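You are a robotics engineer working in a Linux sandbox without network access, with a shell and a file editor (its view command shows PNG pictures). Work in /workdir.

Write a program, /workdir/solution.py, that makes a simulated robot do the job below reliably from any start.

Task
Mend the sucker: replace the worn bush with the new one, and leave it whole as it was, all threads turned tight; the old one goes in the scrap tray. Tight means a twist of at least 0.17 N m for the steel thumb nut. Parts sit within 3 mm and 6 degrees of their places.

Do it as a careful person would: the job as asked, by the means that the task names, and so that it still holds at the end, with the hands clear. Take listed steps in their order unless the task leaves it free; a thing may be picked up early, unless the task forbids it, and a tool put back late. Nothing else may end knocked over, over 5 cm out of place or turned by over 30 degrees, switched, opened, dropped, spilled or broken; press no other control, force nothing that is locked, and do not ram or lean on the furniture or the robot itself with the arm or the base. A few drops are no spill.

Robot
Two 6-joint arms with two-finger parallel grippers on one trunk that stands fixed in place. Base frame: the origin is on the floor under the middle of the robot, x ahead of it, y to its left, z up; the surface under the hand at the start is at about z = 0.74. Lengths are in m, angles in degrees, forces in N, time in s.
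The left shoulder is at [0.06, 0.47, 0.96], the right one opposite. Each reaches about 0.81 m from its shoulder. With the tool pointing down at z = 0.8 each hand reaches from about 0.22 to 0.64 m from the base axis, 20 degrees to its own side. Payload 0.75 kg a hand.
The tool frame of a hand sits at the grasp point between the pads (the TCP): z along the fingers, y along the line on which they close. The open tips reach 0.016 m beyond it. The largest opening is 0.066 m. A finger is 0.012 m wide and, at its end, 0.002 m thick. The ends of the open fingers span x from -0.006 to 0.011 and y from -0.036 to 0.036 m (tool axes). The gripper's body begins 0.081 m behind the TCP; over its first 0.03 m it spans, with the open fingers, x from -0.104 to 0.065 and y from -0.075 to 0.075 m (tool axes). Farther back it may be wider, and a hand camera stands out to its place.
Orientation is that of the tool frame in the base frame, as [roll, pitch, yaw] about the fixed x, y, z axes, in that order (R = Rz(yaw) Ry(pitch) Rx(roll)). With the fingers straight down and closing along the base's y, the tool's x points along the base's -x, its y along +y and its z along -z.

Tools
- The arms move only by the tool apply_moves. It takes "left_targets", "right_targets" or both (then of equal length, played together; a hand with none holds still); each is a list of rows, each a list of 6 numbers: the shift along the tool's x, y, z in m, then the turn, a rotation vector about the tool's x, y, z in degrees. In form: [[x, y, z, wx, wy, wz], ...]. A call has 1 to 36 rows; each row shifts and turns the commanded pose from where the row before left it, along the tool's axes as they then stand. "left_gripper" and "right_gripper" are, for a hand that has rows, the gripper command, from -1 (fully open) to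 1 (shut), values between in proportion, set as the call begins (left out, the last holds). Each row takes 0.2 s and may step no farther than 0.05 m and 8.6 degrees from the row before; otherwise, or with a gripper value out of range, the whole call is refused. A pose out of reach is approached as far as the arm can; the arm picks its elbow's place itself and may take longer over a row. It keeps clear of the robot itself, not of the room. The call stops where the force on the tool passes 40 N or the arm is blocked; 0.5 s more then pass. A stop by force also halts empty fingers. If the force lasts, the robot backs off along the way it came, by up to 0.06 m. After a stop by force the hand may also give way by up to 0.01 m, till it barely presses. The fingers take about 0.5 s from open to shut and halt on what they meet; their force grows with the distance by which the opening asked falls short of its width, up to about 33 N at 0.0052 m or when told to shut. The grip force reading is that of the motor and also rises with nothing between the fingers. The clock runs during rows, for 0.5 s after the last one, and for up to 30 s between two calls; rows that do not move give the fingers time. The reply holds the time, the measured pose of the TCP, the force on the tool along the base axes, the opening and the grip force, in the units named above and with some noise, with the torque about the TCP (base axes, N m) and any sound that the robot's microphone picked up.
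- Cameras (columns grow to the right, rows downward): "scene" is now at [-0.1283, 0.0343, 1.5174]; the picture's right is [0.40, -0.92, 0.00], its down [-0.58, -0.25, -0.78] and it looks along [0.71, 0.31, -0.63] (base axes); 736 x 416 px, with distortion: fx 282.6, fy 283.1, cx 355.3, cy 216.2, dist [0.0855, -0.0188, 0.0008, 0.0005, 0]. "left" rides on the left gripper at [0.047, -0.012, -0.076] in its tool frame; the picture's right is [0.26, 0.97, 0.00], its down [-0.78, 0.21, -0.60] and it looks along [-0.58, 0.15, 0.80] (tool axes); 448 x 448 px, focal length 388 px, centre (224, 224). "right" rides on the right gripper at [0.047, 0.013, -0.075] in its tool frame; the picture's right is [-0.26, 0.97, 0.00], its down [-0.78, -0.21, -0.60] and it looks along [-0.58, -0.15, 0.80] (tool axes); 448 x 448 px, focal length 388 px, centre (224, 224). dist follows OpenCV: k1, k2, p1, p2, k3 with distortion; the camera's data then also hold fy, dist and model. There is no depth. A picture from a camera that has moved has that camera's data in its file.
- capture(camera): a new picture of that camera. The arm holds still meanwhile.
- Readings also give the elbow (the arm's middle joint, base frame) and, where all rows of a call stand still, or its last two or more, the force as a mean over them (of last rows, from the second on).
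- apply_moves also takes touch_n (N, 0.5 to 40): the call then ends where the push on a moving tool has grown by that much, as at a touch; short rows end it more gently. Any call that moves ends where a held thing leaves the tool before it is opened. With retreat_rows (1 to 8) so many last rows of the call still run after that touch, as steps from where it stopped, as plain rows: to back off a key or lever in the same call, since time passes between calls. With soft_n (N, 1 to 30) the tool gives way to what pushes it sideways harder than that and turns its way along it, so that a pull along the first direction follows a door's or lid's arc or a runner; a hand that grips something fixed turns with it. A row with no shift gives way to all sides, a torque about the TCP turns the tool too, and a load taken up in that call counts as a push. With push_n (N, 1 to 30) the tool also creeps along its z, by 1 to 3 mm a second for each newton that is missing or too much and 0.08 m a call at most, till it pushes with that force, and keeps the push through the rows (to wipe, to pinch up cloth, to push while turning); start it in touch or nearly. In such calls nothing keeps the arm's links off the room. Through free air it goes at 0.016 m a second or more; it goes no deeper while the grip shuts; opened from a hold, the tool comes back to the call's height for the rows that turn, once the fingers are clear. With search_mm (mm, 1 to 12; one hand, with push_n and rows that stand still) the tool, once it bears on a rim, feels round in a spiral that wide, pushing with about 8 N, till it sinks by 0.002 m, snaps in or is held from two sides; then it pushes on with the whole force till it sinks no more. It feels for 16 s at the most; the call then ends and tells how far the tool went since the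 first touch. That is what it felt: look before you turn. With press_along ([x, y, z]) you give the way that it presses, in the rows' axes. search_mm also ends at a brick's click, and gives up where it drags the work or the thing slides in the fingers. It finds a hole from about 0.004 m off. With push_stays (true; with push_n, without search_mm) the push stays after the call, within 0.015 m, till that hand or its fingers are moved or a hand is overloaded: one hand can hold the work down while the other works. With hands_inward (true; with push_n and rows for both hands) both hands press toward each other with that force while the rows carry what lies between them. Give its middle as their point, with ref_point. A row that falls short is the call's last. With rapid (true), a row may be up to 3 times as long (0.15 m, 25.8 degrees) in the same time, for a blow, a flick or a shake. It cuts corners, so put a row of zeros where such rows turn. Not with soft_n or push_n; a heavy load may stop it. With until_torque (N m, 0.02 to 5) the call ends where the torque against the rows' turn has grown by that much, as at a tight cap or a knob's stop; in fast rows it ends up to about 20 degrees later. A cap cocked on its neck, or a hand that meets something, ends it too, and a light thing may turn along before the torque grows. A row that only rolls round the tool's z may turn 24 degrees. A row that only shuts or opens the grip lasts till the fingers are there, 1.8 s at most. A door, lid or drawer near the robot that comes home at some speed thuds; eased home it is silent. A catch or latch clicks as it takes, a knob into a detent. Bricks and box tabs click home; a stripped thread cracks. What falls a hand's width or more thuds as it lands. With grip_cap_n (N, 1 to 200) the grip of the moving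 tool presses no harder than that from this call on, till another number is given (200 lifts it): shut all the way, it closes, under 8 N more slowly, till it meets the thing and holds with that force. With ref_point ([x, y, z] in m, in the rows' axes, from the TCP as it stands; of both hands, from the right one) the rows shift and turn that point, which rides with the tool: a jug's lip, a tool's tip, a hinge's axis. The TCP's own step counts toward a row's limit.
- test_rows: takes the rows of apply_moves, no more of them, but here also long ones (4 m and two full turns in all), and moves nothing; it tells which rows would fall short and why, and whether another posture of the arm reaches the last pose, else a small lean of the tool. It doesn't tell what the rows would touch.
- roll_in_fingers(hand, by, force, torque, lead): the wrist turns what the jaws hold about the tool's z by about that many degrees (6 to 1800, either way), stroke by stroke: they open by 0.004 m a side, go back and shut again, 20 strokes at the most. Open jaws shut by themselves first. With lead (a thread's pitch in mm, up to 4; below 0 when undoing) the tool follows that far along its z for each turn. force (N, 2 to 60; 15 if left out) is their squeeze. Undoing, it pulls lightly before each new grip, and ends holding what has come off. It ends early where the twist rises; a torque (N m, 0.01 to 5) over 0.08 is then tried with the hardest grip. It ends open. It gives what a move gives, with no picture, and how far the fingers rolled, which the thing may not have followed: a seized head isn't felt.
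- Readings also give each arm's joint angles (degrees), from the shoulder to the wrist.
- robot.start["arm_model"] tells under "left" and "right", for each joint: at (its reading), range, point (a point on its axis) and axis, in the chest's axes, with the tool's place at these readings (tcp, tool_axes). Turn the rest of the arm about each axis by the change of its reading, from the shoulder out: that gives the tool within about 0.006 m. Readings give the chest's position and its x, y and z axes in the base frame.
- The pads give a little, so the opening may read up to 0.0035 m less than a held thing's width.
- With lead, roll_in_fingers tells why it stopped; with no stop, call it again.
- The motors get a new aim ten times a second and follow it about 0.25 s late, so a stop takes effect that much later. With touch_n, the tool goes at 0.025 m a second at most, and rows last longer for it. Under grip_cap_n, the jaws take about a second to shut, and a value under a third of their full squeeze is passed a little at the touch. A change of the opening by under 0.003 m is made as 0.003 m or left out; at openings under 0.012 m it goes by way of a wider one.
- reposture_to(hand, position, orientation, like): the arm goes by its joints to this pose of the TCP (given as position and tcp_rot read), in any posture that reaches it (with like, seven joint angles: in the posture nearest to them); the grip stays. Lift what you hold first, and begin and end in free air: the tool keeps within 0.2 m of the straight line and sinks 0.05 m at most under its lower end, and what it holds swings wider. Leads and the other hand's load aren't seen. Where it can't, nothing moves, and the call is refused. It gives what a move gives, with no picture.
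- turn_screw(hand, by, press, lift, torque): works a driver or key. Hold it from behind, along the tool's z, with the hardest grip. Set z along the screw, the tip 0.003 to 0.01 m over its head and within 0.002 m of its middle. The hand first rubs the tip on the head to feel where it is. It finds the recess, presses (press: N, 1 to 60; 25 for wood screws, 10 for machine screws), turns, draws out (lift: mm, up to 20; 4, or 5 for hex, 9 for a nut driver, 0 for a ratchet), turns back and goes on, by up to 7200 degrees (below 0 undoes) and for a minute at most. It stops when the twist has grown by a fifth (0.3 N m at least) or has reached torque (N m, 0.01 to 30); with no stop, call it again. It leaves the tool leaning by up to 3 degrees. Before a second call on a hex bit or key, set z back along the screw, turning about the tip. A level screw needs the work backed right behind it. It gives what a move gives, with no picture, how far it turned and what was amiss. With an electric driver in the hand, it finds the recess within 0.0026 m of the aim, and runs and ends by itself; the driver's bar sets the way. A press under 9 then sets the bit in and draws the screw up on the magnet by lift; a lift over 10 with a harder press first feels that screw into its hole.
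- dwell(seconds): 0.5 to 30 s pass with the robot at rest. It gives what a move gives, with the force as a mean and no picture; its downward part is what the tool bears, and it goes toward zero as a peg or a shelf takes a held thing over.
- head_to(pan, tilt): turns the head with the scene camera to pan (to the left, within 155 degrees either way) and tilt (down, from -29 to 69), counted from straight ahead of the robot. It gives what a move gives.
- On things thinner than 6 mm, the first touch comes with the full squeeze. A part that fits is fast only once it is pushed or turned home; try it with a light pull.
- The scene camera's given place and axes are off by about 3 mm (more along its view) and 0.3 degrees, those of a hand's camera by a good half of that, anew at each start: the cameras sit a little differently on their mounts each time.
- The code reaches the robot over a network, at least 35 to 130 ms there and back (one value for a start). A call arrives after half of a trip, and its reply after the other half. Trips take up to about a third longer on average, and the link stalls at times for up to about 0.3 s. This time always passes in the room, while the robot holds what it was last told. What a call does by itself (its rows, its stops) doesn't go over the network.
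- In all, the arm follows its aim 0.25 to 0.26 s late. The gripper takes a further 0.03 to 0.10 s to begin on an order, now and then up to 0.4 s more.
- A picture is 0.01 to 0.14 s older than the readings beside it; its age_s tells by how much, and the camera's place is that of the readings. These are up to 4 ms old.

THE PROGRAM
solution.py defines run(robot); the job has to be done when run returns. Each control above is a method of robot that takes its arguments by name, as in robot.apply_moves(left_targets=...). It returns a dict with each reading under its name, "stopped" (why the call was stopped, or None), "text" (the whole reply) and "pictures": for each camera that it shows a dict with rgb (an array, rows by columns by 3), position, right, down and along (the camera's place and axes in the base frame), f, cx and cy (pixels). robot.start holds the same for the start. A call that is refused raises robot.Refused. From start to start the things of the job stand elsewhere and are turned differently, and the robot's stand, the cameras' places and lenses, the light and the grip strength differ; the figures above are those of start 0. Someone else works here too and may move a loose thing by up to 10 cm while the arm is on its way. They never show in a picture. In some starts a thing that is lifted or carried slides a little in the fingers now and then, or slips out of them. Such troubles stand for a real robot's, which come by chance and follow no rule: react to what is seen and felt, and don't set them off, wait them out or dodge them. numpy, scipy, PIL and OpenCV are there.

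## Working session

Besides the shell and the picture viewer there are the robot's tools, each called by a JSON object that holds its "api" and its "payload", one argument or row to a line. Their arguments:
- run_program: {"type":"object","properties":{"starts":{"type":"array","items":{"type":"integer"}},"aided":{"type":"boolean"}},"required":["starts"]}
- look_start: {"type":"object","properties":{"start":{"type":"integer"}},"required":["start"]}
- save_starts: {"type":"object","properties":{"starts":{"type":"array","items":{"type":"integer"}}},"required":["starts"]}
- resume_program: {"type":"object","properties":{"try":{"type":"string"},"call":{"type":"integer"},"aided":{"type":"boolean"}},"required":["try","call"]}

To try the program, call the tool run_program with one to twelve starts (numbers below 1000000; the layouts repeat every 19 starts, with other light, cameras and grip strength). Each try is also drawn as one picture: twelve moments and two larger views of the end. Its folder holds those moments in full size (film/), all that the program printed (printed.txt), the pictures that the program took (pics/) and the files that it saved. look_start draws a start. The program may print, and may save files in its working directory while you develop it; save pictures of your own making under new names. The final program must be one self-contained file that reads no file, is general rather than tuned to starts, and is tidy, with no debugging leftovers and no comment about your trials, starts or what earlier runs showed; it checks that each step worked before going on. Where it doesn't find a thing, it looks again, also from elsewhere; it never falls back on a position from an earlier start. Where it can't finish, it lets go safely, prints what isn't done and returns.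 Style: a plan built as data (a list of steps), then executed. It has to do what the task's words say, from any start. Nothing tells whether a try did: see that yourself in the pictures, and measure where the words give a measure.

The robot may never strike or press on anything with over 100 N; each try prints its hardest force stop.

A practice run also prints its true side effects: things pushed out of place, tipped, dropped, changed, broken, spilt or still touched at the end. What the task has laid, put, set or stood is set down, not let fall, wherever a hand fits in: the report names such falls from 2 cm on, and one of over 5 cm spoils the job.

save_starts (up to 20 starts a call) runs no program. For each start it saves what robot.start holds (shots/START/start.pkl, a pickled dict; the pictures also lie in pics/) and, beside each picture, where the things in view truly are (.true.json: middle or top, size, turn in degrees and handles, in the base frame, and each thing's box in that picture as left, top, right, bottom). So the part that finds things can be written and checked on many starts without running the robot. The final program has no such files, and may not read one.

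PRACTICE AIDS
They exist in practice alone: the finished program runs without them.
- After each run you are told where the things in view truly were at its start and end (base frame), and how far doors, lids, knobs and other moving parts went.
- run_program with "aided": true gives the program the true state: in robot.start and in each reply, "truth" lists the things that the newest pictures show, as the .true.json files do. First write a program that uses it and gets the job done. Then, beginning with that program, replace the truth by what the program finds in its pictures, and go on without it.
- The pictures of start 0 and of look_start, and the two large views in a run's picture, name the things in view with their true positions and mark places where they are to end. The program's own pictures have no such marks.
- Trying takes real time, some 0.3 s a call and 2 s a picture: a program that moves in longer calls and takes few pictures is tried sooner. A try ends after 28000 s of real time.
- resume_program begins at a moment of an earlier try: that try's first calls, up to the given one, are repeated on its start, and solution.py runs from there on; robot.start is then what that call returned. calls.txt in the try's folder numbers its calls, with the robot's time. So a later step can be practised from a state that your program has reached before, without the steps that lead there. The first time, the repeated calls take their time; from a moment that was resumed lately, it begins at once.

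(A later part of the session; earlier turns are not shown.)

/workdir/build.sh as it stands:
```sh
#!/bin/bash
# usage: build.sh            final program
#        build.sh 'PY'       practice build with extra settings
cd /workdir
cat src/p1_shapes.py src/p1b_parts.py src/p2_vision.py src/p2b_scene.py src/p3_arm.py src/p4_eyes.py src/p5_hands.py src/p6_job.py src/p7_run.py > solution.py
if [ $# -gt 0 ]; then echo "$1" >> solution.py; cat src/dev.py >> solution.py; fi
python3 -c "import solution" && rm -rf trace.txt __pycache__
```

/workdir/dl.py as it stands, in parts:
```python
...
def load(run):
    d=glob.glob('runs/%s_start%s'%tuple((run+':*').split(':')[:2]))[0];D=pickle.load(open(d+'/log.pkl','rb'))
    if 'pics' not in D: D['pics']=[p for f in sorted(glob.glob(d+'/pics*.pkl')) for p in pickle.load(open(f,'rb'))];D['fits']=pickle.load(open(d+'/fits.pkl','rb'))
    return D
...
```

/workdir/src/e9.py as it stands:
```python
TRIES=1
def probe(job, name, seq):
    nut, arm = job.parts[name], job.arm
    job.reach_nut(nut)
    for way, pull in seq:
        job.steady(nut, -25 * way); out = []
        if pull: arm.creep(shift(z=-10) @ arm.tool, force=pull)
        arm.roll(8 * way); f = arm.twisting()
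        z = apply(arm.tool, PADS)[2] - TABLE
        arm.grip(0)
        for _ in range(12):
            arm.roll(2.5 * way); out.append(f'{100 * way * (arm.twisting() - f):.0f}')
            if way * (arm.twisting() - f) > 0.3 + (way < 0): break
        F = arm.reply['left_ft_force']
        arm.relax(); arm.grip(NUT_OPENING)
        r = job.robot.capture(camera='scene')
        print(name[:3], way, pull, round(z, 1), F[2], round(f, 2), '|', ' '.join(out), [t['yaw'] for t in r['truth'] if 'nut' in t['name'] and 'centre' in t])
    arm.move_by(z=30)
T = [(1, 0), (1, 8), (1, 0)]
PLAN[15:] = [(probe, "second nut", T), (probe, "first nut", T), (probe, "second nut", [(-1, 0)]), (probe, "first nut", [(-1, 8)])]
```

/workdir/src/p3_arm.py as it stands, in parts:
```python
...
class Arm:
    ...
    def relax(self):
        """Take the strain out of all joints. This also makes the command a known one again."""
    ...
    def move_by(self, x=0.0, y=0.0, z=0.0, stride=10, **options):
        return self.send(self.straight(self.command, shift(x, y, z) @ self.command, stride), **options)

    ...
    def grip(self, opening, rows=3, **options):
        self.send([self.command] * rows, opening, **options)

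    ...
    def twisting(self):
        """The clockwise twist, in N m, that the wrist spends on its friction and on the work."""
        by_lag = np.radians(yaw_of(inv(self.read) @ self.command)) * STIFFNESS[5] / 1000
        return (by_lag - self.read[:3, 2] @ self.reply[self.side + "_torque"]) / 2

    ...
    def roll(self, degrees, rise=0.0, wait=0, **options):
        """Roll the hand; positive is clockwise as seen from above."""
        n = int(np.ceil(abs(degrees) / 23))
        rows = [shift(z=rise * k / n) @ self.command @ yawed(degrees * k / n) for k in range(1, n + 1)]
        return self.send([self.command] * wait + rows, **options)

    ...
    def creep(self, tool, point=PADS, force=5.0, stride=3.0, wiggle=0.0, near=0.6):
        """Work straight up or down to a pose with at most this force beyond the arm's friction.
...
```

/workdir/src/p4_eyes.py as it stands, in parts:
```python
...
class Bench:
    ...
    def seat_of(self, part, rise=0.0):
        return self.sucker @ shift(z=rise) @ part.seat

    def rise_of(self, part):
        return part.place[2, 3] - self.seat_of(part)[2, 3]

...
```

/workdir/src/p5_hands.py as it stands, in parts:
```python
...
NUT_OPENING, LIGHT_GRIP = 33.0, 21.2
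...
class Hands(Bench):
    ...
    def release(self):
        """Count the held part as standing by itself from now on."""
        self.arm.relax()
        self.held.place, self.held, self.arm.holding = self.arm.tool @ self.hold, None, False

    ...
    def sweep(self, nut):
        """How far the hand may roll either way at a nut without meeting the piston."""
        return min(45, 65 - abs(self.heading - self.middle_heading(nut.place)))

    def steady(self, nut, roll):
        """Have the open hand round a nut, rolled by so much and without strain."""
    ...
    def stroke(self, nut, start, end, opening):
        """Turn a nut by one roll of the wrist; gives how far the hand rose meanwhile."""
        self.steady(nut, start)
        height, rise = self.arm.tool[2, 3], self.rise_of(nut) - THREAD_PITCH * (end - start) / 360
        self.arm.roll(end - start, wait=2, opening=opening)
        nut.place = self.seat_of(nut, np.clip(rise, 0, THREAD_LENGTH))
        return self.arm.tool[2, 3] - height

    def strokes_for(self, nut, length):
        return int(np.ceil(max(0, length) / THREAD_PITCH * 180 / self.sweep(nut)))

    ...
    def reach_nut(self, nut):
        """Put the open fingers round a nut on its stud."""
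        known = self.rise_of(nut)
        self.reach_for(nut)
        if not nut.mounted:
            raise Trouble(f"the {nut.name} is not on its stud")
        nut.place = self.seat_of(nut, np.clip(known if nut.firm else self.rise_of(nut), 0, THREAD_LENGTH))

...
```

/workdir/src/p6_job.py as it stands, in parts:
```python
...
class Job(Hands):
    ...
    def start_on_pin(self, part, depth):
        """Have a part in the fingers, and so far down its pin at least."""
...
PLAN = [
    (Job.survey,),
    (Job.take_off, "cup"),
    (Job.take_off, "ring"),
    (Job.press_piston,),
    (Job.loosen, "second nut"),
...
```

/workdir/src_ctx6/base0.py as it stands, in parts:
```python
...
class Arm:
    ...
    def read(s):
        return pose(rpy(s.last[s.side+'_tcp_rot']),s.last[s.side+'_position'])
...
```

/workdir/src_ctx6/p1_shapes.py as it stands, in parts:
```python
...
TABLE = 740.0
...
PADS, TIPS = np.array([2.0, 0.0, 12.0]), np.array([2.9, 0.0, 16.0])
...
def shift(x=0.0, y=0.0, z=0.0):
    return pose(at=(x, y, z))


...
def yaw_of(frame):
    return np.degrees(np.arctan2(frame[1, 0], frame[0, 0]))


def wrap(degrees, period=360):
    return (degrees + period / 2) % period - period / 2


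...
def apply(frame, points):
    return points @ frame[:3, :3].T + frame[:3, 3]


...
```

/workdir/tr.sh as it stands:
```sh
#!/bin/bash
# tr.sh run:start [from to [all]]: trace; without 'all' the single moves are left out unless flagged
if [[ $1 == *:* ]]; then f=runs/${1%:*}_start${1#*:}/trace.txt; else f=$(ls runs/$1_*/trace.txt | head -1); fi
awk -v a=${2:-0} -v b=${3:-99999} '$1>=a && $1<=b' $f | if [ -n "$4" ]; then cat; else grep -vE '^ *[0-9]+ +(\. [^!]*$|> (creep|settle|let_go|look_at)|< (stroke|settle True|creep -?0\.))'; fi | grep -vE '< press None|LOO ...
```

{"api": "resume_program", "payload": {
  "try": "038_start11",
  "call": 762,
  "aided": true
}}

```text
start 11: the program ran to its end; ended at 1184 s after 156 calls; force stops 0; side effects: none; picture: runs/044_start11/film.png
truly, at the start (base frame, m): new bush middle [0.601, 0.119, 0.755], turned 163.0 degrees; blue cover plate middle [0.54, 0.17, 0.804], turned -90.0 degrees; steel thumb nut middle [0.54, 0.215, 0.814], turned -90.0 degrees; steel thumb nut middle [0.54, 0.125, 0.814], turned -90.0 degrees; red sucker cup middle [0.54, 0.17, 0.847], turned -90.0 degrees; scrap tray top [0.27, -0.11, 0.744], turned -101.0 degrees; scrap tray middle [0.27, -0.11, 0.752], turned -101.0 degrees
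truly, at the end (base frame, m): sucker piston middle [0.539, 0.171, 0.803], turned -87.0 degrees; new bush middle [0.54, 0.171, 0.793], turned 141.0 degrees; blue cover plate middle [0.54, 0.17, 0.804], turned -90.0 degrees; white spacer ring middle [0.471, 0.29, 0.746], turned -81.0 degrees; steel thumb nut middle [0.54, 0.215, 0.814], turned -3.0 degrees; steel thumb nut middle [0.54, 0.125, 0.814], turned -32.0 degrees; red sucker cup middle [0.426, 0.238, 0.748], turned -90.0 degrees; worn bush middle [0.274, -0.108, 0.759], turned -119.0 degrees; scrap tray top [0.27, -0.11, 0.744], turned -101.0 degrees; leaflet middle [0.859, 0.101, 0.873], turned -77.0 degrees; scrap tray middle [0.27, -0.11, 0.752], turned -101.0 degrees
sec 1 0 74.3 -0.1 0.08 | 25 34 [-20.0, -19.0]
sec 1 8 73.7 15.3 -0.05 | 18 16 26 24 25 28 33 [-20.0, -33.0]
sec 1 0 74.5 -0.4 0.07 | 9 8 8 15 28 34 [-20.0, -33.0]
fir 1 0 73.5 -0.3 0.07 | 27 29 36 [-24.0, -33.0]
fir 1 8 72.2 18.3 0.09 | 15 18 32 [-30.0, -33.0]
fir 1 0 77.6 0.7 0.04 | 27 31 [-30.0, -33.0]
sec -1 0 77.5 0.3 -0.01 | 35 35 32 34 22 24 18 16 16 26 32 38 [-30.0, -32.0]
fir -1 8 72.0 12.4 -0.2 | 2 4 6 11 9 3 -4 4 -0 0 -0 -7 [-3.0, -32.0]
The sucker is mended, and the worn bush is in the scrap tray.

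calls 918 pictures 16 real 209 clock 1184.2
```

```bash
cd /workdir && python3 - <<'E'
s=open('src/e9.py').read()
s=s[:s.index('T = [')]+'''
def down(job, name):
    nut, arm = job.parts[name], job.arm
    job.start_on_pin(nut, 4.6); job.release(); nut.place = job.seat_of(nut, 6); sweep = job.sweep(nut)
    for k in range(job.strokes_for(nut, 7.0)):
        job.stroke(nut, -sweep, sweep, LIGHT_GRIP)
        if job.rise_of(nut) < 1:
            tw = arm.twisting(); r = job.robot.capture(camera='left')
            print(k, round(tw, 2), [(t['yaw'], t['foot_top_z'][0]) for t in r['truth'] if 'nut' in t['name'] and 'centre' in t and t['centre'][2] > .78])
    arm.grip(NUT_OPENING); arm.move_by(z=30); nut.firm = True
PLAN[12:] = [(down, "second nut"), (probe, "second nut", [(1, 0), (1, 0), (-1, 0), (1, 0)])]
'''
open('src/e10.py','w').write(s)
E
./build.sh "$(cat src/e10.py; echo 'RESUME=("038_start11",12)')"; grep "== 1[2]" runs/038_start11/trace.txt
```

```text
 473 == 12 @call 473 clock 638.0
```

{"api": "resume_program", "payload": {
  "try": "038_start11",
  "call": 473,
  "aided": true
}}

```text
start 11: the program ran to its end; ended at 925 s after 226 calls; force stops 0; side effects: none; picture: runs/045_start11/film.png
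truly, at the start (base frame, m): new bush middle [0.601, 0.119, 0.755], turned 163.0 degrees; blue cover plate middle [0.54, 0.17, 0.804], turned -90.0 degrees; steel thumb nut middle [0.54, 0.215, 0.814], turned -90.0 degrees; steel thumb nut middle [0.54, 0.125, 0.814], turned -90.0 degrees; red sucker cup middle [0.54, 0.17, 0.847], turned -90.0 degrees; scrap tray top [0.27, -0.11, 0.744], turned -101.0 degrees; scrap tray middle [0.27, -0.11, 0.752], turned -101.0 degrees
truly, at the end (base frame, m): sucker piston middle [0.54, 0.17, 0.803], turned -87.0 degrees; new bush middle [0.54, 0.17, 0.793], turned 140.0 degrees; blue cover plate middle [0.435, 0.398, 0.744], turned -11.0 degrees; white spacer ring middle [0.471, 0.29, 0.746], turned -81.0 degrees; steel thumb nut middle [0.397, 0.175, 0.746], turned 31.0 degrees; steel thumb nut middle [0.54, 0.125, 0.814], turned -5.0 degrees; red sucker cup middle [0.426, 0.238, 0.748], turned -90.0 degrees; worn bush middle [0.274, -0.108, 0.759], turned -119.0 degrees; scrap tray top [0.27, -0.11, 0.744], turned -101.0 degrees; leaflet middle [0.859, 0.101, 0.873], turned -77.0 degrees; scrap tray middle [0.27, -0.11, 0.752], turned -101.0 degrees
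30 0.05 [(-99.0, 0.809)]
31 0.09 [(-158.0, 0.809)]
32 0.04 [(142.0, 0.808)]
33 0.03 [(82.0, 0.808)]
34 0.1 [(22.0, 0.808)]
35 0.1 [(2.0, 0.808)]
36 0.13 [(0.0, 0.808)]
37 0.16 [(0.0, 0.808)]
38 0.18 [(-2.0, 0.808)]
39 0.17 [(-3.0, 0.808)]
40 0.18 [(-5.0, 0.808)]
41 0.09 [(-6.0, 0.808)]
sec 1 0 74.5 -0.4 0.02 | 18 16 10 15 18 26 34 [31.0, -7.0]
sec 1 0 74.4 0.6 -0.0 | 24 18 13 12 17 24 38 [31.0, -8.0]
sec -1 0 76.9 0.2 0.01 | 29 28 23 25 19 19 16 15 11 12 11 13 [31.0, 20.0]
sec 1 0 76.0 -0.2 -0.0 | 7 8 8 13 18 15 24 29 26 28 30 34 [31.0, -5.0]
The sucker is mended, and the worn bush is in the scrap tray.

calls 699 pictures 24 real 210 clock 925.3
```

```bash
cd /workdir && for r in 045_start11 038_start7 038_start11 038_start15 038_start10; do echo "-- $r"; grep -E "see_held .* nut|> takes_thread|< takes_thread|locate .* nut|##### (screw|tight|down|put_on ring)" runs/$r/trace.txt | awk '/#####/{on=1; printf "\n%s %s:", $3,$4} on&&/see_held/{y=$NF} on&&/> takes_thread/{printf " engage %s",y} on&&/< takes_thread/{printf " %s",$NF} on&&/locate/{printf " y%s",$NF}'; echo; done
```

```text
-- 045_start11

down second: y13 y13 engage -12 True y-6 y-6
-- 038_start7

screw_on second: y-41 y-41 engage -71 True y-62
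screw_on first: y33 y33 engage -16 True y-21
tighten second: y-62 y-62 y-75
tighten first: y-21 y-21 y-22
put_on ring:
-- 038_start11

screw_on second: y13 y13 engage -12 False y-38
screw_on second: y-38 y-38 y-17
screw_on first: y31 y31 engage -17 True y-20
tighten second: y-17 y-17 y-18
tighten first: y-20 y-20 y-22
put_on ring:
-- 038_start15

screw_on second: y9 y9 engage -25 True y-19
screw_on first: y45 y45 engage -12 True y-16
tighten second: y-19 y-19 y-29
tighten first: y-16 y-16 y-16
put_on ring:
-- 038_start10

screw_on second: y52 y52 engage 20 True y25
screw_on first: y39 y39 engage -15 True y-19
tighten second: y25 y25 y13
tighten first: y-19 y-19 y-19
put_on ring:
```

```bash
cd /workdir && cat > src/e11.py <<'E'
TRIES=1
def probe(job, name, seq):
    nut, arm = job.parts[name], job.arm
    job.reach_nut(nut)
    for way, pull in seq:
        job.steady(nut, -28 * way); out = []
        if pull: arm.creep(shift(z=-10) @ arm.tool, force=pull)
        arm.roll(8 * way); f = way * arm.twisting()
        z = apply(arm.tool, PADS)[2] - TABLE
        arm.grip(0); y0 = yaw_of(arm.read)
        for _ in range(14 if way < 0 else 22):
            arm.roll(2.5 * way); out.append(f'{100 * way * arm.twisting():.0f}')
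            if way * arm.twisting() > 0.33 + (way < 0) + .012 * pull: break
        F = arm.reply['left_ft_force']; y = yaw_of(arm.read) - y0
        arm.relax(); arm.grip(NUT_OPENING)
        r = job.robot.capture(camera='left')
        print(name[:3], way, pull, round(z), round(F[2]), round(f, 2), '|', ' '.join(out), 'hand', round(wrap(y)), [t['yaw'] for t in r['truth'] if 'nut' in t['name'] and 'centre' in t])
    arm.move_by(z=30)
T = [(-1, 8), (1, 8), (-1, 8), (1, 0), (-1, 8)]
PLAN[4:] = [(probe, "second nut", T + [(-1, 0)]), (probe, "first nut", T)]
E
./build.sh "$(cat src/e11.py; echo 'RESUME=("039_start17",4)')"; python3 - <<'E'
from dl import *
D=load('039:17');print([t for t in D['truth'] if 'nut' in t['name']][:1])
E
```

```text
[{'name': 'steel thumb nut', 'centre': [0.54, 0.215, 0.814], 'size': [0.024, 0.024, 0.012], 'yaw': -76.0, 'tilt': 0, 'foot_top_z': [0.808, 0.82]}]
```

{"api": "resume_program", "payload": {
  "try": "039_start17",
  "call": 87,
  "aided": true
}}

```text
start 17: the program ran to its end; ended at 384 s after 313 calls; force stops 0; side effects: none; picture: runs/046_start17/film.png
truly, at the start (base frame, m): new bush middle [0.621, 0.075, 0.755], turned 72.0 degrees; blue cover plate middle [0.54, 0.17, 0.804], turned -90.0 degrees; steel thumb nut middle [0.54, 0.215, 0.814], turned -90.0 degrees; steel thumb nut middle [0.54, 0.125, 0.814], turned -90.0 degrees; red sucker cup middle [0.54, 0.17, 0.847], turned -90.0 degrees; scrap tray top [0.487, 0.043, 0.744], turned -56.0 degrees; scrap tray middle [0.487, 0.043, 0.752], turned -56.0 degrees
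truly, at the end (base frame, m): sucker piston middle [0.54, 0.17, 0.803], turned -92.0 degrees; new bush middle [0.621, 0.075, 0.755], turned 72.0 degrees; blue cover plate middle [0.54, 0.17, 0.804], turned -90.0 degrees; white spacer ring middle [0.405, 0.177, 0.746], turned -98.0 degrees; steel thumb nut middle [0.54, 0.215, 0.814], turned -46.0 degrees; steel thumb nut middle [0.54, 0.125, 0.814], turned -26.0 degrees; red sucker cup middle [0.433, 0.24, 0.748], turned -89.0 degrees; worn bush middle [0.54, 0.17, 0.793], turned -90.0 degrees; scrap tray top [0.487, 0.043, 0.744], turned -56.0 degrees; scrap tray middle [0.487, 0.043, 0.752], turned -56.0 degrees; leaflet middle [0.889, 0.232, 0.873], turned -84.0 degrees
sec -1 8 75 16 0.12 | 15 11 9 12 9 16 11 7 10 6 10 6 12 14 hand 35 [-90.0, -57.0]
sec 1 8 74 18 -0.01 | -5 -6 -6 -5 -3 1 7 13 12 23 37 50 hand -26 [-90.0, -78.0]
sec -1 8 74 12 0.06 | 12 8 10 11 9 10 13 10 11 10 10 15 19 29 hand 34 [-90.0, -45.0]
sec 1 0 76 0 0.03 | 8 3 11 5 11 7 11 7 11 10 10 11 12 17 19 25 30 35 hand -43 [-90.0, -90.0]
sec -1 8 74 17 0.08 | 15 13 10 23 23 18 13 8 9 12 14 32 40 52 hand 32 [-90.0, -59.0]
sec -1 0 76 0 0.01 | -3 7 3 5 5 4 8 2 9 9 11 14 11 14 hand 34 [-90.0, -26.0]
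fir -1 8 72 14 0.21 | 20 29 42 53 49 47 70 35 48 28 44 16 23 18 hand 35 [-64.0, -26.0]
fir 1 8 72 17 0.1 | 2 3 6 14 6 6 16 15 25 24 29 38 40 43 hand -32 [-86.0, -26.0]
fir -1 8 72 15 0.15 | 16 25 30 34 39 38 33 31 14 14 16 18 21 13 hand 34 [-60.0, -26.0]
fir 1 0 73 0 0.05 | 7 3 4 3 5 12 12 18 21 31 37 hand -26 [-80.0, -26.0]
fir -1 8 72 13 0.15 | 29 21 15 12 9 10 9 9 7 8 10 11 9 11 hand 35 [-46.0, -26.0]
The sucker is mended, and the worn bush is in the scrap tray.

calls 400 pictures 15 real 399 clock 383.8
```

```bash
cd /workdir && n=$(grep -m1 "> takes_thread" runs/038_start11/trace.txt | awk '{print $1}'); ./tr.sh 038:11 $((n-1)) 562 all | sed -E 's/lag \[[^]]*\]//' | cut -c1-130; echo; ./tr.sh 038:3 352 420 all | sed -E 's/ Tz [-0-9.]+//' | cut -c1-125
```

```text
548 foot [44.9 0.3 73.8] hd -55  eff -11.5 w 22.4 g 32 F [-8 6 8] Tz -0.04 tw -0.02 
548 < creep 1.75
549 < see_held second nut 0.50/67 moved [0.2 -0.1 -0.1] [0.4 -1.3 0] foot [45.3 0.2 73.7] tilt 1.5 | true [45 0] foot 74 tilt 0 ya
549 < sight 0.65/163 corr [-0.3 -0.1 0] [0 -0.1 0]
549 > takes_thread second nut
550 foot [45.5 0.3 72.9] hd -84  eff -11.5 w 22.6 g 33 F [7 -4 9] Tz 0.05 tw 0.15 
550 > creep @[44.8 -1.4 97.1] force=2.50 stride=2.50 near=1.50
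551 foot [45.6 0 73] hd -85  eff 6.6 w 22.6 g 33 F [-8 7 -13] Tz 0.01 tw 0.07 
552 foot [45.6 -0.1 73.1] hd -85  eff 12.6 w 22.6 g 33 F [-20 14 -20] Tz 0.02 tw 0.08 
553 foot [45.5 0 74.2] hd -84  eff 15.1 w 22.6 g 33 F [-5 5 -19] Tz -0.04 tw 0.09 
554 foot [46 0.2 75.8] hd -84  eff 15.8 w 22.4 g 33 F [6 -2 -8] Tz 0.03 tw 0.14 
555 foot [46 0.3 75.7] hd -84  eff 18.2 w 22.4 g 34 F [16 -9 -12] Tz 0.04 tw 0.13 
556 foot [46 0.2 75.7] hd -84  eff 15.9 w 22.4 g 33 F [1 0 -10] Tz 0.0 tw 0.09 
557 foot [45.9 0.2 75.7] hd -84  eff 18.8 w 22.4 g 33 F [15 -9 -12] Tz -0.02 tw 0.13 
557 < creep 2.11
557 < takes_thread False
560 foot [46.1 -4 93.3] hd -84  eff -0.5 w 0.0 g 25 F [2 -1 -0] Tz -0.02 tw 0.01 
560 < thread_on RAISED Slip the part has left the fingers
560 STEP RAISED the part has left the fingers
560 > recover
562 pads [45.6 -4.4 101.1] hd -84  eff 0.2 w 15.0 g 0 F [13 -9 1] Tz -0.03 tw 0.01 

352 pads [-132.1 -150.9 30.5] hd -34 lag [0 0.6 0.2 0.7 -0.1 -1] eff 6.8 w 38.4 g 0 F [0 1 -8] tw 0.03 
353 < sight 0.66/492 corr [0.3 -0.2 0.4] [0.2 0 -0]
353 < locate second nut True 0.64/111 foot [-130.8 -145.6 -0.1] mid [-130.8 -145.6] tilt 0.5 | true [-130 -146] foot 0 tilt 0
353 == 8 @call 353 clock 499.4
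353 ##### take_off plate
353 > reach_for plate 0
353 < stance (-89.19,12)
354 pads [0 -0.3 94.5] hd -89 lag [0.1 -0.8 -0.9 -0.2 0.5 0.1] eff -6.3 w 53.4 g 0 F [3 -3 4] tw -0.01 
355 < sight 0.63/343 corr [-0.2 -0.7 -0.4] [-0.1 -0.2 0.1]
355 < locate plate True 0.86/151 foot [0 0 60.3] mid [0 0] tilt 0.3 | true [-1 1] foot 60 tilt 0
356 pads [-0.6 -2.1 70.8] hd -89 lag [0.1 -1 0 -0.1 0.1 -0] eff -8.0 w 53.4 g 0 F [-5 2 4] tw -0.00 
357 < sight 0.65/328 corr [0.3 -0.3 0.3] [0.1 -0.2 0.1]
357 < locate plate True 0.80/183 foot [-0.2 -0.1 60.6] mid [-0.2 -0] tilt 1.4 | true [-1 1] foot 60 tilt 0
357 > creep @[-0.8 0 78.3] force=3 near=1
358 pads [-1.4 -3.1 65.3] hd -89 lag [0.2 -0.9 0.2 -0.4 0.4 0.1] eff -6.9 w 53.4 g 0 F [-16 10 2] tw -0.02 
358 < creep -0.80
358 > settle @[-0.8 0 78.3]
359 pads [0.4 0.7 65.6] hd -89 lag [0.1 -0.8 0.1 -0.1 0 0] eff -6.3 w 53.4 g 0 F [0 0 2] tw 0.03 
360 pads [1.5 0.8 65.4] hd -89 lag [0.2 -0.7 -0.2 0 0.1 0.1] eff -5.1 w 37.1 g 33 F [6 -4 6] tw -0.03 
361 > draw_off plate
361 > creep @[0.9 0.5 99.8] force=12 stride=4 wiggle=1.50 near=2
362 foot [-0.1 -0.4 64.4] hd -89 lag [-0.2 0.8 0.3 -0.3 0.6 0.5] eff 6.3 w 37.1 g 33 F [-10 7 -7] tw 0.14 
363 foot [0 -0.1 64.7] hd -89 lag [-0.3 1.3 0.4 0.1 0.4 -1.3] eff 9.8 w 37.1 g 33 F [18 -10 -7] tw -0.07 
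364 foot [0.2 0.5 66.4] hd -89 lag [-0.4 2.4 0.7 -0.7 0.9 0.7] eff 19.0 w 37.1 g 34 F [2 -1 -14] tw 0.22 
365 foot [0.3 0.4 67.2] hd -89 lag [-0.4 3.3 1.1 -0.9 1 -2.1] eff 25.6 w 37.1 g 33 F [16 -7 -18] tw -0.24 
366 foot [0.5 0.3 67.6] hd -89 lag [-0.6 4.3 1.9 -1.2 1 0.4] eff 33.4 w 37.1 g 34 F [14 -6 -23] tw 0.19 
368 foot [0.6 0.1 69.2] hd -89 lag [0 0.1 -0.4 0 0.5 0.1] eff 0.9 w 37.1 g 33 F [0 -1 -1] tw 0.04 
369 foot [0.6 -0.1 66.3] hd -90 lag [0 0.2 0.1 0.1 -0.1 0.4] eff 1.2 w 37.1 g 34 F [18 -11 -2] tw 0.16 
369 < creep 16.24
369 > creep @[0.9 0.5 77.8] force=1 near=1.50
370 foot [-0.8 -0.4 63.9] hd -90 lag [0.1 -0.8 -0.3 0 -0.1 0.1] eff -6.3 w 37.1 g 33 F [5 -4 3] tw 0.04 
371 foot [-0.4 -0.2 62.6] hd -90 lag [0.1 -0.9 -0.5 0 0.3 -0.3] eff -6.8 w 37.1 g 33 F [4 -3 3] tw -0.02 
372 foot [-0.5 -0.1 60.6] hd -89 lag [0.1 -1.1 -0.2 0.2 0 -0] eff -8.3 w 37.1 g 34 F [9 -6 8] tw 0.01 
372 < creep 0.00
372 STEP RAISED the plate does not come off
372 > recover
373 > let_go 0
375 pads [0.1 -0.5 66] hd -89 lag [0 -0.1 0.1 -0.2 0 -0.1] eff -0.4 w 53.1 g 0 F [2 -2 -2] tw 0.00 
376 pads [0.1 -0.5 66] hd -89 lag [0 -0.1 0.1 -0.2 0 -0.1] eff -0.4 w 53.1 g 0 F [2 -1 -2] tw 0.02 
377 pads [0.5 -1.5 66] hd -89 lag [0 0 0.1 0 0.2 -0.1] eff -0.3 w 65.9 g 0 F [-12 8 -1] tw 0.01 
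378 pads [0.5 -0.6 147.2] hd -89 lag [0 0.3 1.4 0 -0.6 -0.1] eff 2.3 w 65.9 g 0 F [1 -1 -6] tw 0.01 
378 ##### take_off plate
378 > reach_for plate 0
378 < stance (-89.06,12)
379 pads [-1.8 -1.6 94.2] hd -89 lag [0 -1 -0.3 -0.2 0.2 0] eff -8.2 w 53.0 g 0 F [3 -3 4] tw -0.01 
380 < sight 0.64/225 corr [-0.3 0.4 -0.1] [0 0.2 0.1]
380 < locate plate True 0.87/156 foot [-0.2 -0.8 60.6] mid [-0.2 -0.8] tilt 0.3 | true [0 0] foot 60 tilt 0
381 pads [-1.1 -0.3 74.1] hd -89 lag [-0.1 -1.1 -0.3 -0.2 0.3 0.1] eff -8.6 w 53.0 g 0 F [3 -1 5] tw 0.02 
382 < sight 0.54/174 corr [0.1 0.1 -0.4] [0 -0.2 0.2]
382 < locate plate True 0.82/147 foot [0 -0.7 60.4] mid [0 -0.7] tilt 0.1 | true [0 0] foot 60 tilt 0
382 > creep @[-0.6 -0.7 78.1] force=3 near=1
383 pads [-1 -1.6 67.3] hd -89 lag [-0.1 -1 0.2 -0.1 -0.2 -0.2] eff -8.1 w 53.0 g 0 F [2 -2 3] tw -0.01 
384 pads [-1 -1.7 67.1] hd -89 lag [-0.1 -1.1 0.1 0 0.3 -0.2] eff -8.6 w 53.0 g 0 F [-4 3 4] tw -0.01 
385 pads [-1.5 -0.8 64.7] hd -89 lag [-0.1 -1.1 0.1 -0.1 0.1 -0.1] eff -8.6 w 53.0 g 0 F [-3 3 4] tw 0.02 
385 < creep -1.25
385 > settle @[-0.6 -0.7 78.1]
386 pads [-1.8 -0.8 64.4] hd -89 lag [-0.2 -1 0 -0.1 0.2 -0.1] eff -8.1 w 37.1 g 33 F [-18 11 2] tw 0.00 
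387 > draw_off plate
387 > creep @[-2.3 -0.8 98.8] force=12 stride=4 wiggle=1.50 near=2
388 foot [0.6 -0.7 62.3] hd -90 lag [-0.1 0.9 0.3 -0.4 0 0.5] eff 7.0 w 37.1 g 33 F [-1 1 -7] tw 0.10 
389 foot [1.5 -0.2 66] hd -88 lag [-0.3 1.5 0.6 -0.2 0 -1.1] eff 11.4 w 37.1 g 33 F [18 -11 -9] tw -0.05 
390 foot [1.6 0 72] hd -89 lag [-0.3 1.4 0.7 -0.1 -0.1 0.7] eff 10.6 w 37.1 g 33 F [3 -1 -10] tw 0.17 
391 foot [3 -0.9 78.8] hd -88 lag [0 1.1 0.7 -0.3 -0.3 -0.2] eff 8.3 w 37.1 g 33 F [2 -1 -9] tw 0.06 
392 foot [3.7 -1.3 85.4] hd -91 lag [0.1 1 0.2 -0.1 0.1 0.1] eff 7.7 w 37.1 g 32 F [-2 0 -7] tw 0.07 
393 foot [3.6 -1.1 86.5] hd -90 lag [0.1 0.9 0.1 -0.3 0.2 -0] eff 7.2 w 37.1 g 32 F [6 -4 -6] tw 0.03 
393 < creep -3.86
393 > park
393 < free_spot @[-239.8 -102.3 0]
393 > set_down @[-239.8 -102.3 0]
393 < stance (-16.38,12)
395 foot [-163.2 -39.3 151] hd -39 lag [0 0 0 0 0 -0] eff -0.2 w 0.0 g 16 F [7 -3 0] tw -0.01 
395 < set_down RAISED Slip the part has left the fingers
395 < park RAISED Slip the part has left the fingers
395 STEP RAISED the part has left the fingers
395 > recover
397 pads [-164.1 -40.5 155.1] hd -39 lag [0 0 0 0 0 0] eff 0.3 w 15.0 g 0 F [3 -1 -2] tw -0.02 
398 pads [-164.5 -42.3 154.9] hd -39 lag [0 0.2 0.3 0.1 0 -0.2] eff 1.7 w 15.0 g 0 F [0 -1 -5] tw -0.00 
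398 > retrieve plate
398 > search plate
398 > look_at [499.45 284.23 740] 260 0
399 pads [-177.6 -116 148.7] hd -23 lag [-0.1 0.5 -0.2 -0.1 -0.3 -0] eff 5.8 w 65.6 g 0 F [12 -6 -2] tw 0.00 
400 < sight 0.60/320 corr [-0.5 -0.1 -0] [0 0.2 0]
400 < scan plate True 0.88/294 foot [-141.3 -30.7 2.9] mid [-141.5 -30.8] tilt 2.7 | true [-141 -31] foot 0 tilt 3
400 ##### take_off plate
400 == 9 @call 400 clock 558.7
400 ##### scrap worn bush
400 < stance (-71.44,27)
400 > reach_for worn bush 0
400 < stance (-39.19,12)
401 pads [-1.6 -0.2 125.3] hd -39 lag [-0.1 -1 -0.5 0 0.4 0.2] eff -7.6 w 48.6 g 0 F [2 -2 5] tw 0.02 
402 < sight 0.54/425 corr [-0.3 0 0.1] [0.1 -0.2 0.1]
402 < locate worn bush True 0.66/180 foot [0.1 0.8 38] mid [0.1 0.6] tilt 0.9 | true [0 1] foot 38 tilt 0
403 pads [-1.1 0 61.2] hd -39 lag [-0.2 -0.9 -0.4 0 0.4 0.2] eff -6.7 w 48.6 g 0 F [0 0 4] tw 0.03 
404 < sight 0.55/498 corr [0.2 0 -0.3] [0.1 0 -0.1]
404 < locate worn bush True 0.61/203 foot [-0.1 0.8 38.1] mid [0 0.7] tilt 0.6 | true [0 1] foot 38 tilt 0
404 > creep @[-0.3 0.3 68.3] force=3 near=1
405 pads [0 1.2 57.9] hd -39 lag [-0.1 -1 -0.2 -0.2 -0.1 0.2] eff -7.4 w 48.6 g 0 F [4 -3 5] tw -0.00 
406 pads [-0.1 0.4 56.2] hd -39 lag [-0.1 -1 0 -0.2 -0.2 0.1] eff -8.1 w 48.6 g 0 F [-11 8 4] tw -0.04 
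406 < creep 0.10
406 > settle @[-0.3 0.3 68.3]
407 pads [-0.3 0.5 56.2] hd -39 lag [-0.1 -1.1 0 -0.3 -0.2 0.2] eff -8.2 w 33.1 g 33 F [-4 4 4] tw 0.02 
408 > draw_off worn bush
408 > creep @[-0.6 0.2 152.3] force=30 stride=4 wiggle=8 near=2
409 foot [-0.1 0.5 38.7] hd -47 lag [0 0.9 0.6 0 -0.1 0.4] eff 6.7 w 33.1 g 33 F [6 -4 -7] tw 0.06 
410 foot [1.6 1.7 44.3] hd -31 lag [-0.1 1.5 1.1 0 0.3 -0.1] eff 11.9 w 33.9 g 1 F [2 -3 -10] tw -0.01 
412 foot [5 8.4 57.4] hd -34 lag [0 0 0.1 0 -0.1 -0] eff -0.2 w 10.9 g 33 F [14 -11 1] tw -0.02 
413 foot [3.6 8.1 57.4] hd -28 lag [-0.1 -0.1 0.2 -0.1 0 -1.5] eff -0.8 w 10.6 g 33 F [-5 3 -3] tw -0.17 
413 < creep 64.66
413 > creep @[-0.6 0.2 68.4] force=1 near=1.50
414 foot [3.3 7.5 57.2] hd -30 lag [-0.2 -0.8 -0.4 0.1 -0.4 0.6] eff -5.8 w 10.6 g 33 F [2 0 3] tw 0.12 
415 foot [3.3 6 56.9] hd -32 lag [-0.2 -1 -0.7 0.1 -0.9 0.4] eff -8.0 w 10.9 g 33 F [6 -4 4] tw 0.05 
416 foot [3.3 5.6 56.8] hd -34 lag [-0.2 -1.3 -1.1 0.1 -1.2 0.7] eff -10.2 w 10.9 g 33 F [14 -10 7] tw 0.12 
417 foot [3.3 5.1 56.8] hd -36 lag [-0.2 -1.3 -1.2 0.2 -1.1 0.6] eff -10.4 w 10.9 g 33 F [9 -7 7] tw 0.11 
418 foot [3.3 4.2 57.1] hd -38 lag [-0.1 -1.4 -1.3 0.2 -0.9 0.7] eff -10.6 w 10.9 g 33 F [8 -5 4] tw 0.12 
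418 < creep 18.93
418 STEP RAISED the worn bush does not come off
418 > recover
419 > let_go 0
```

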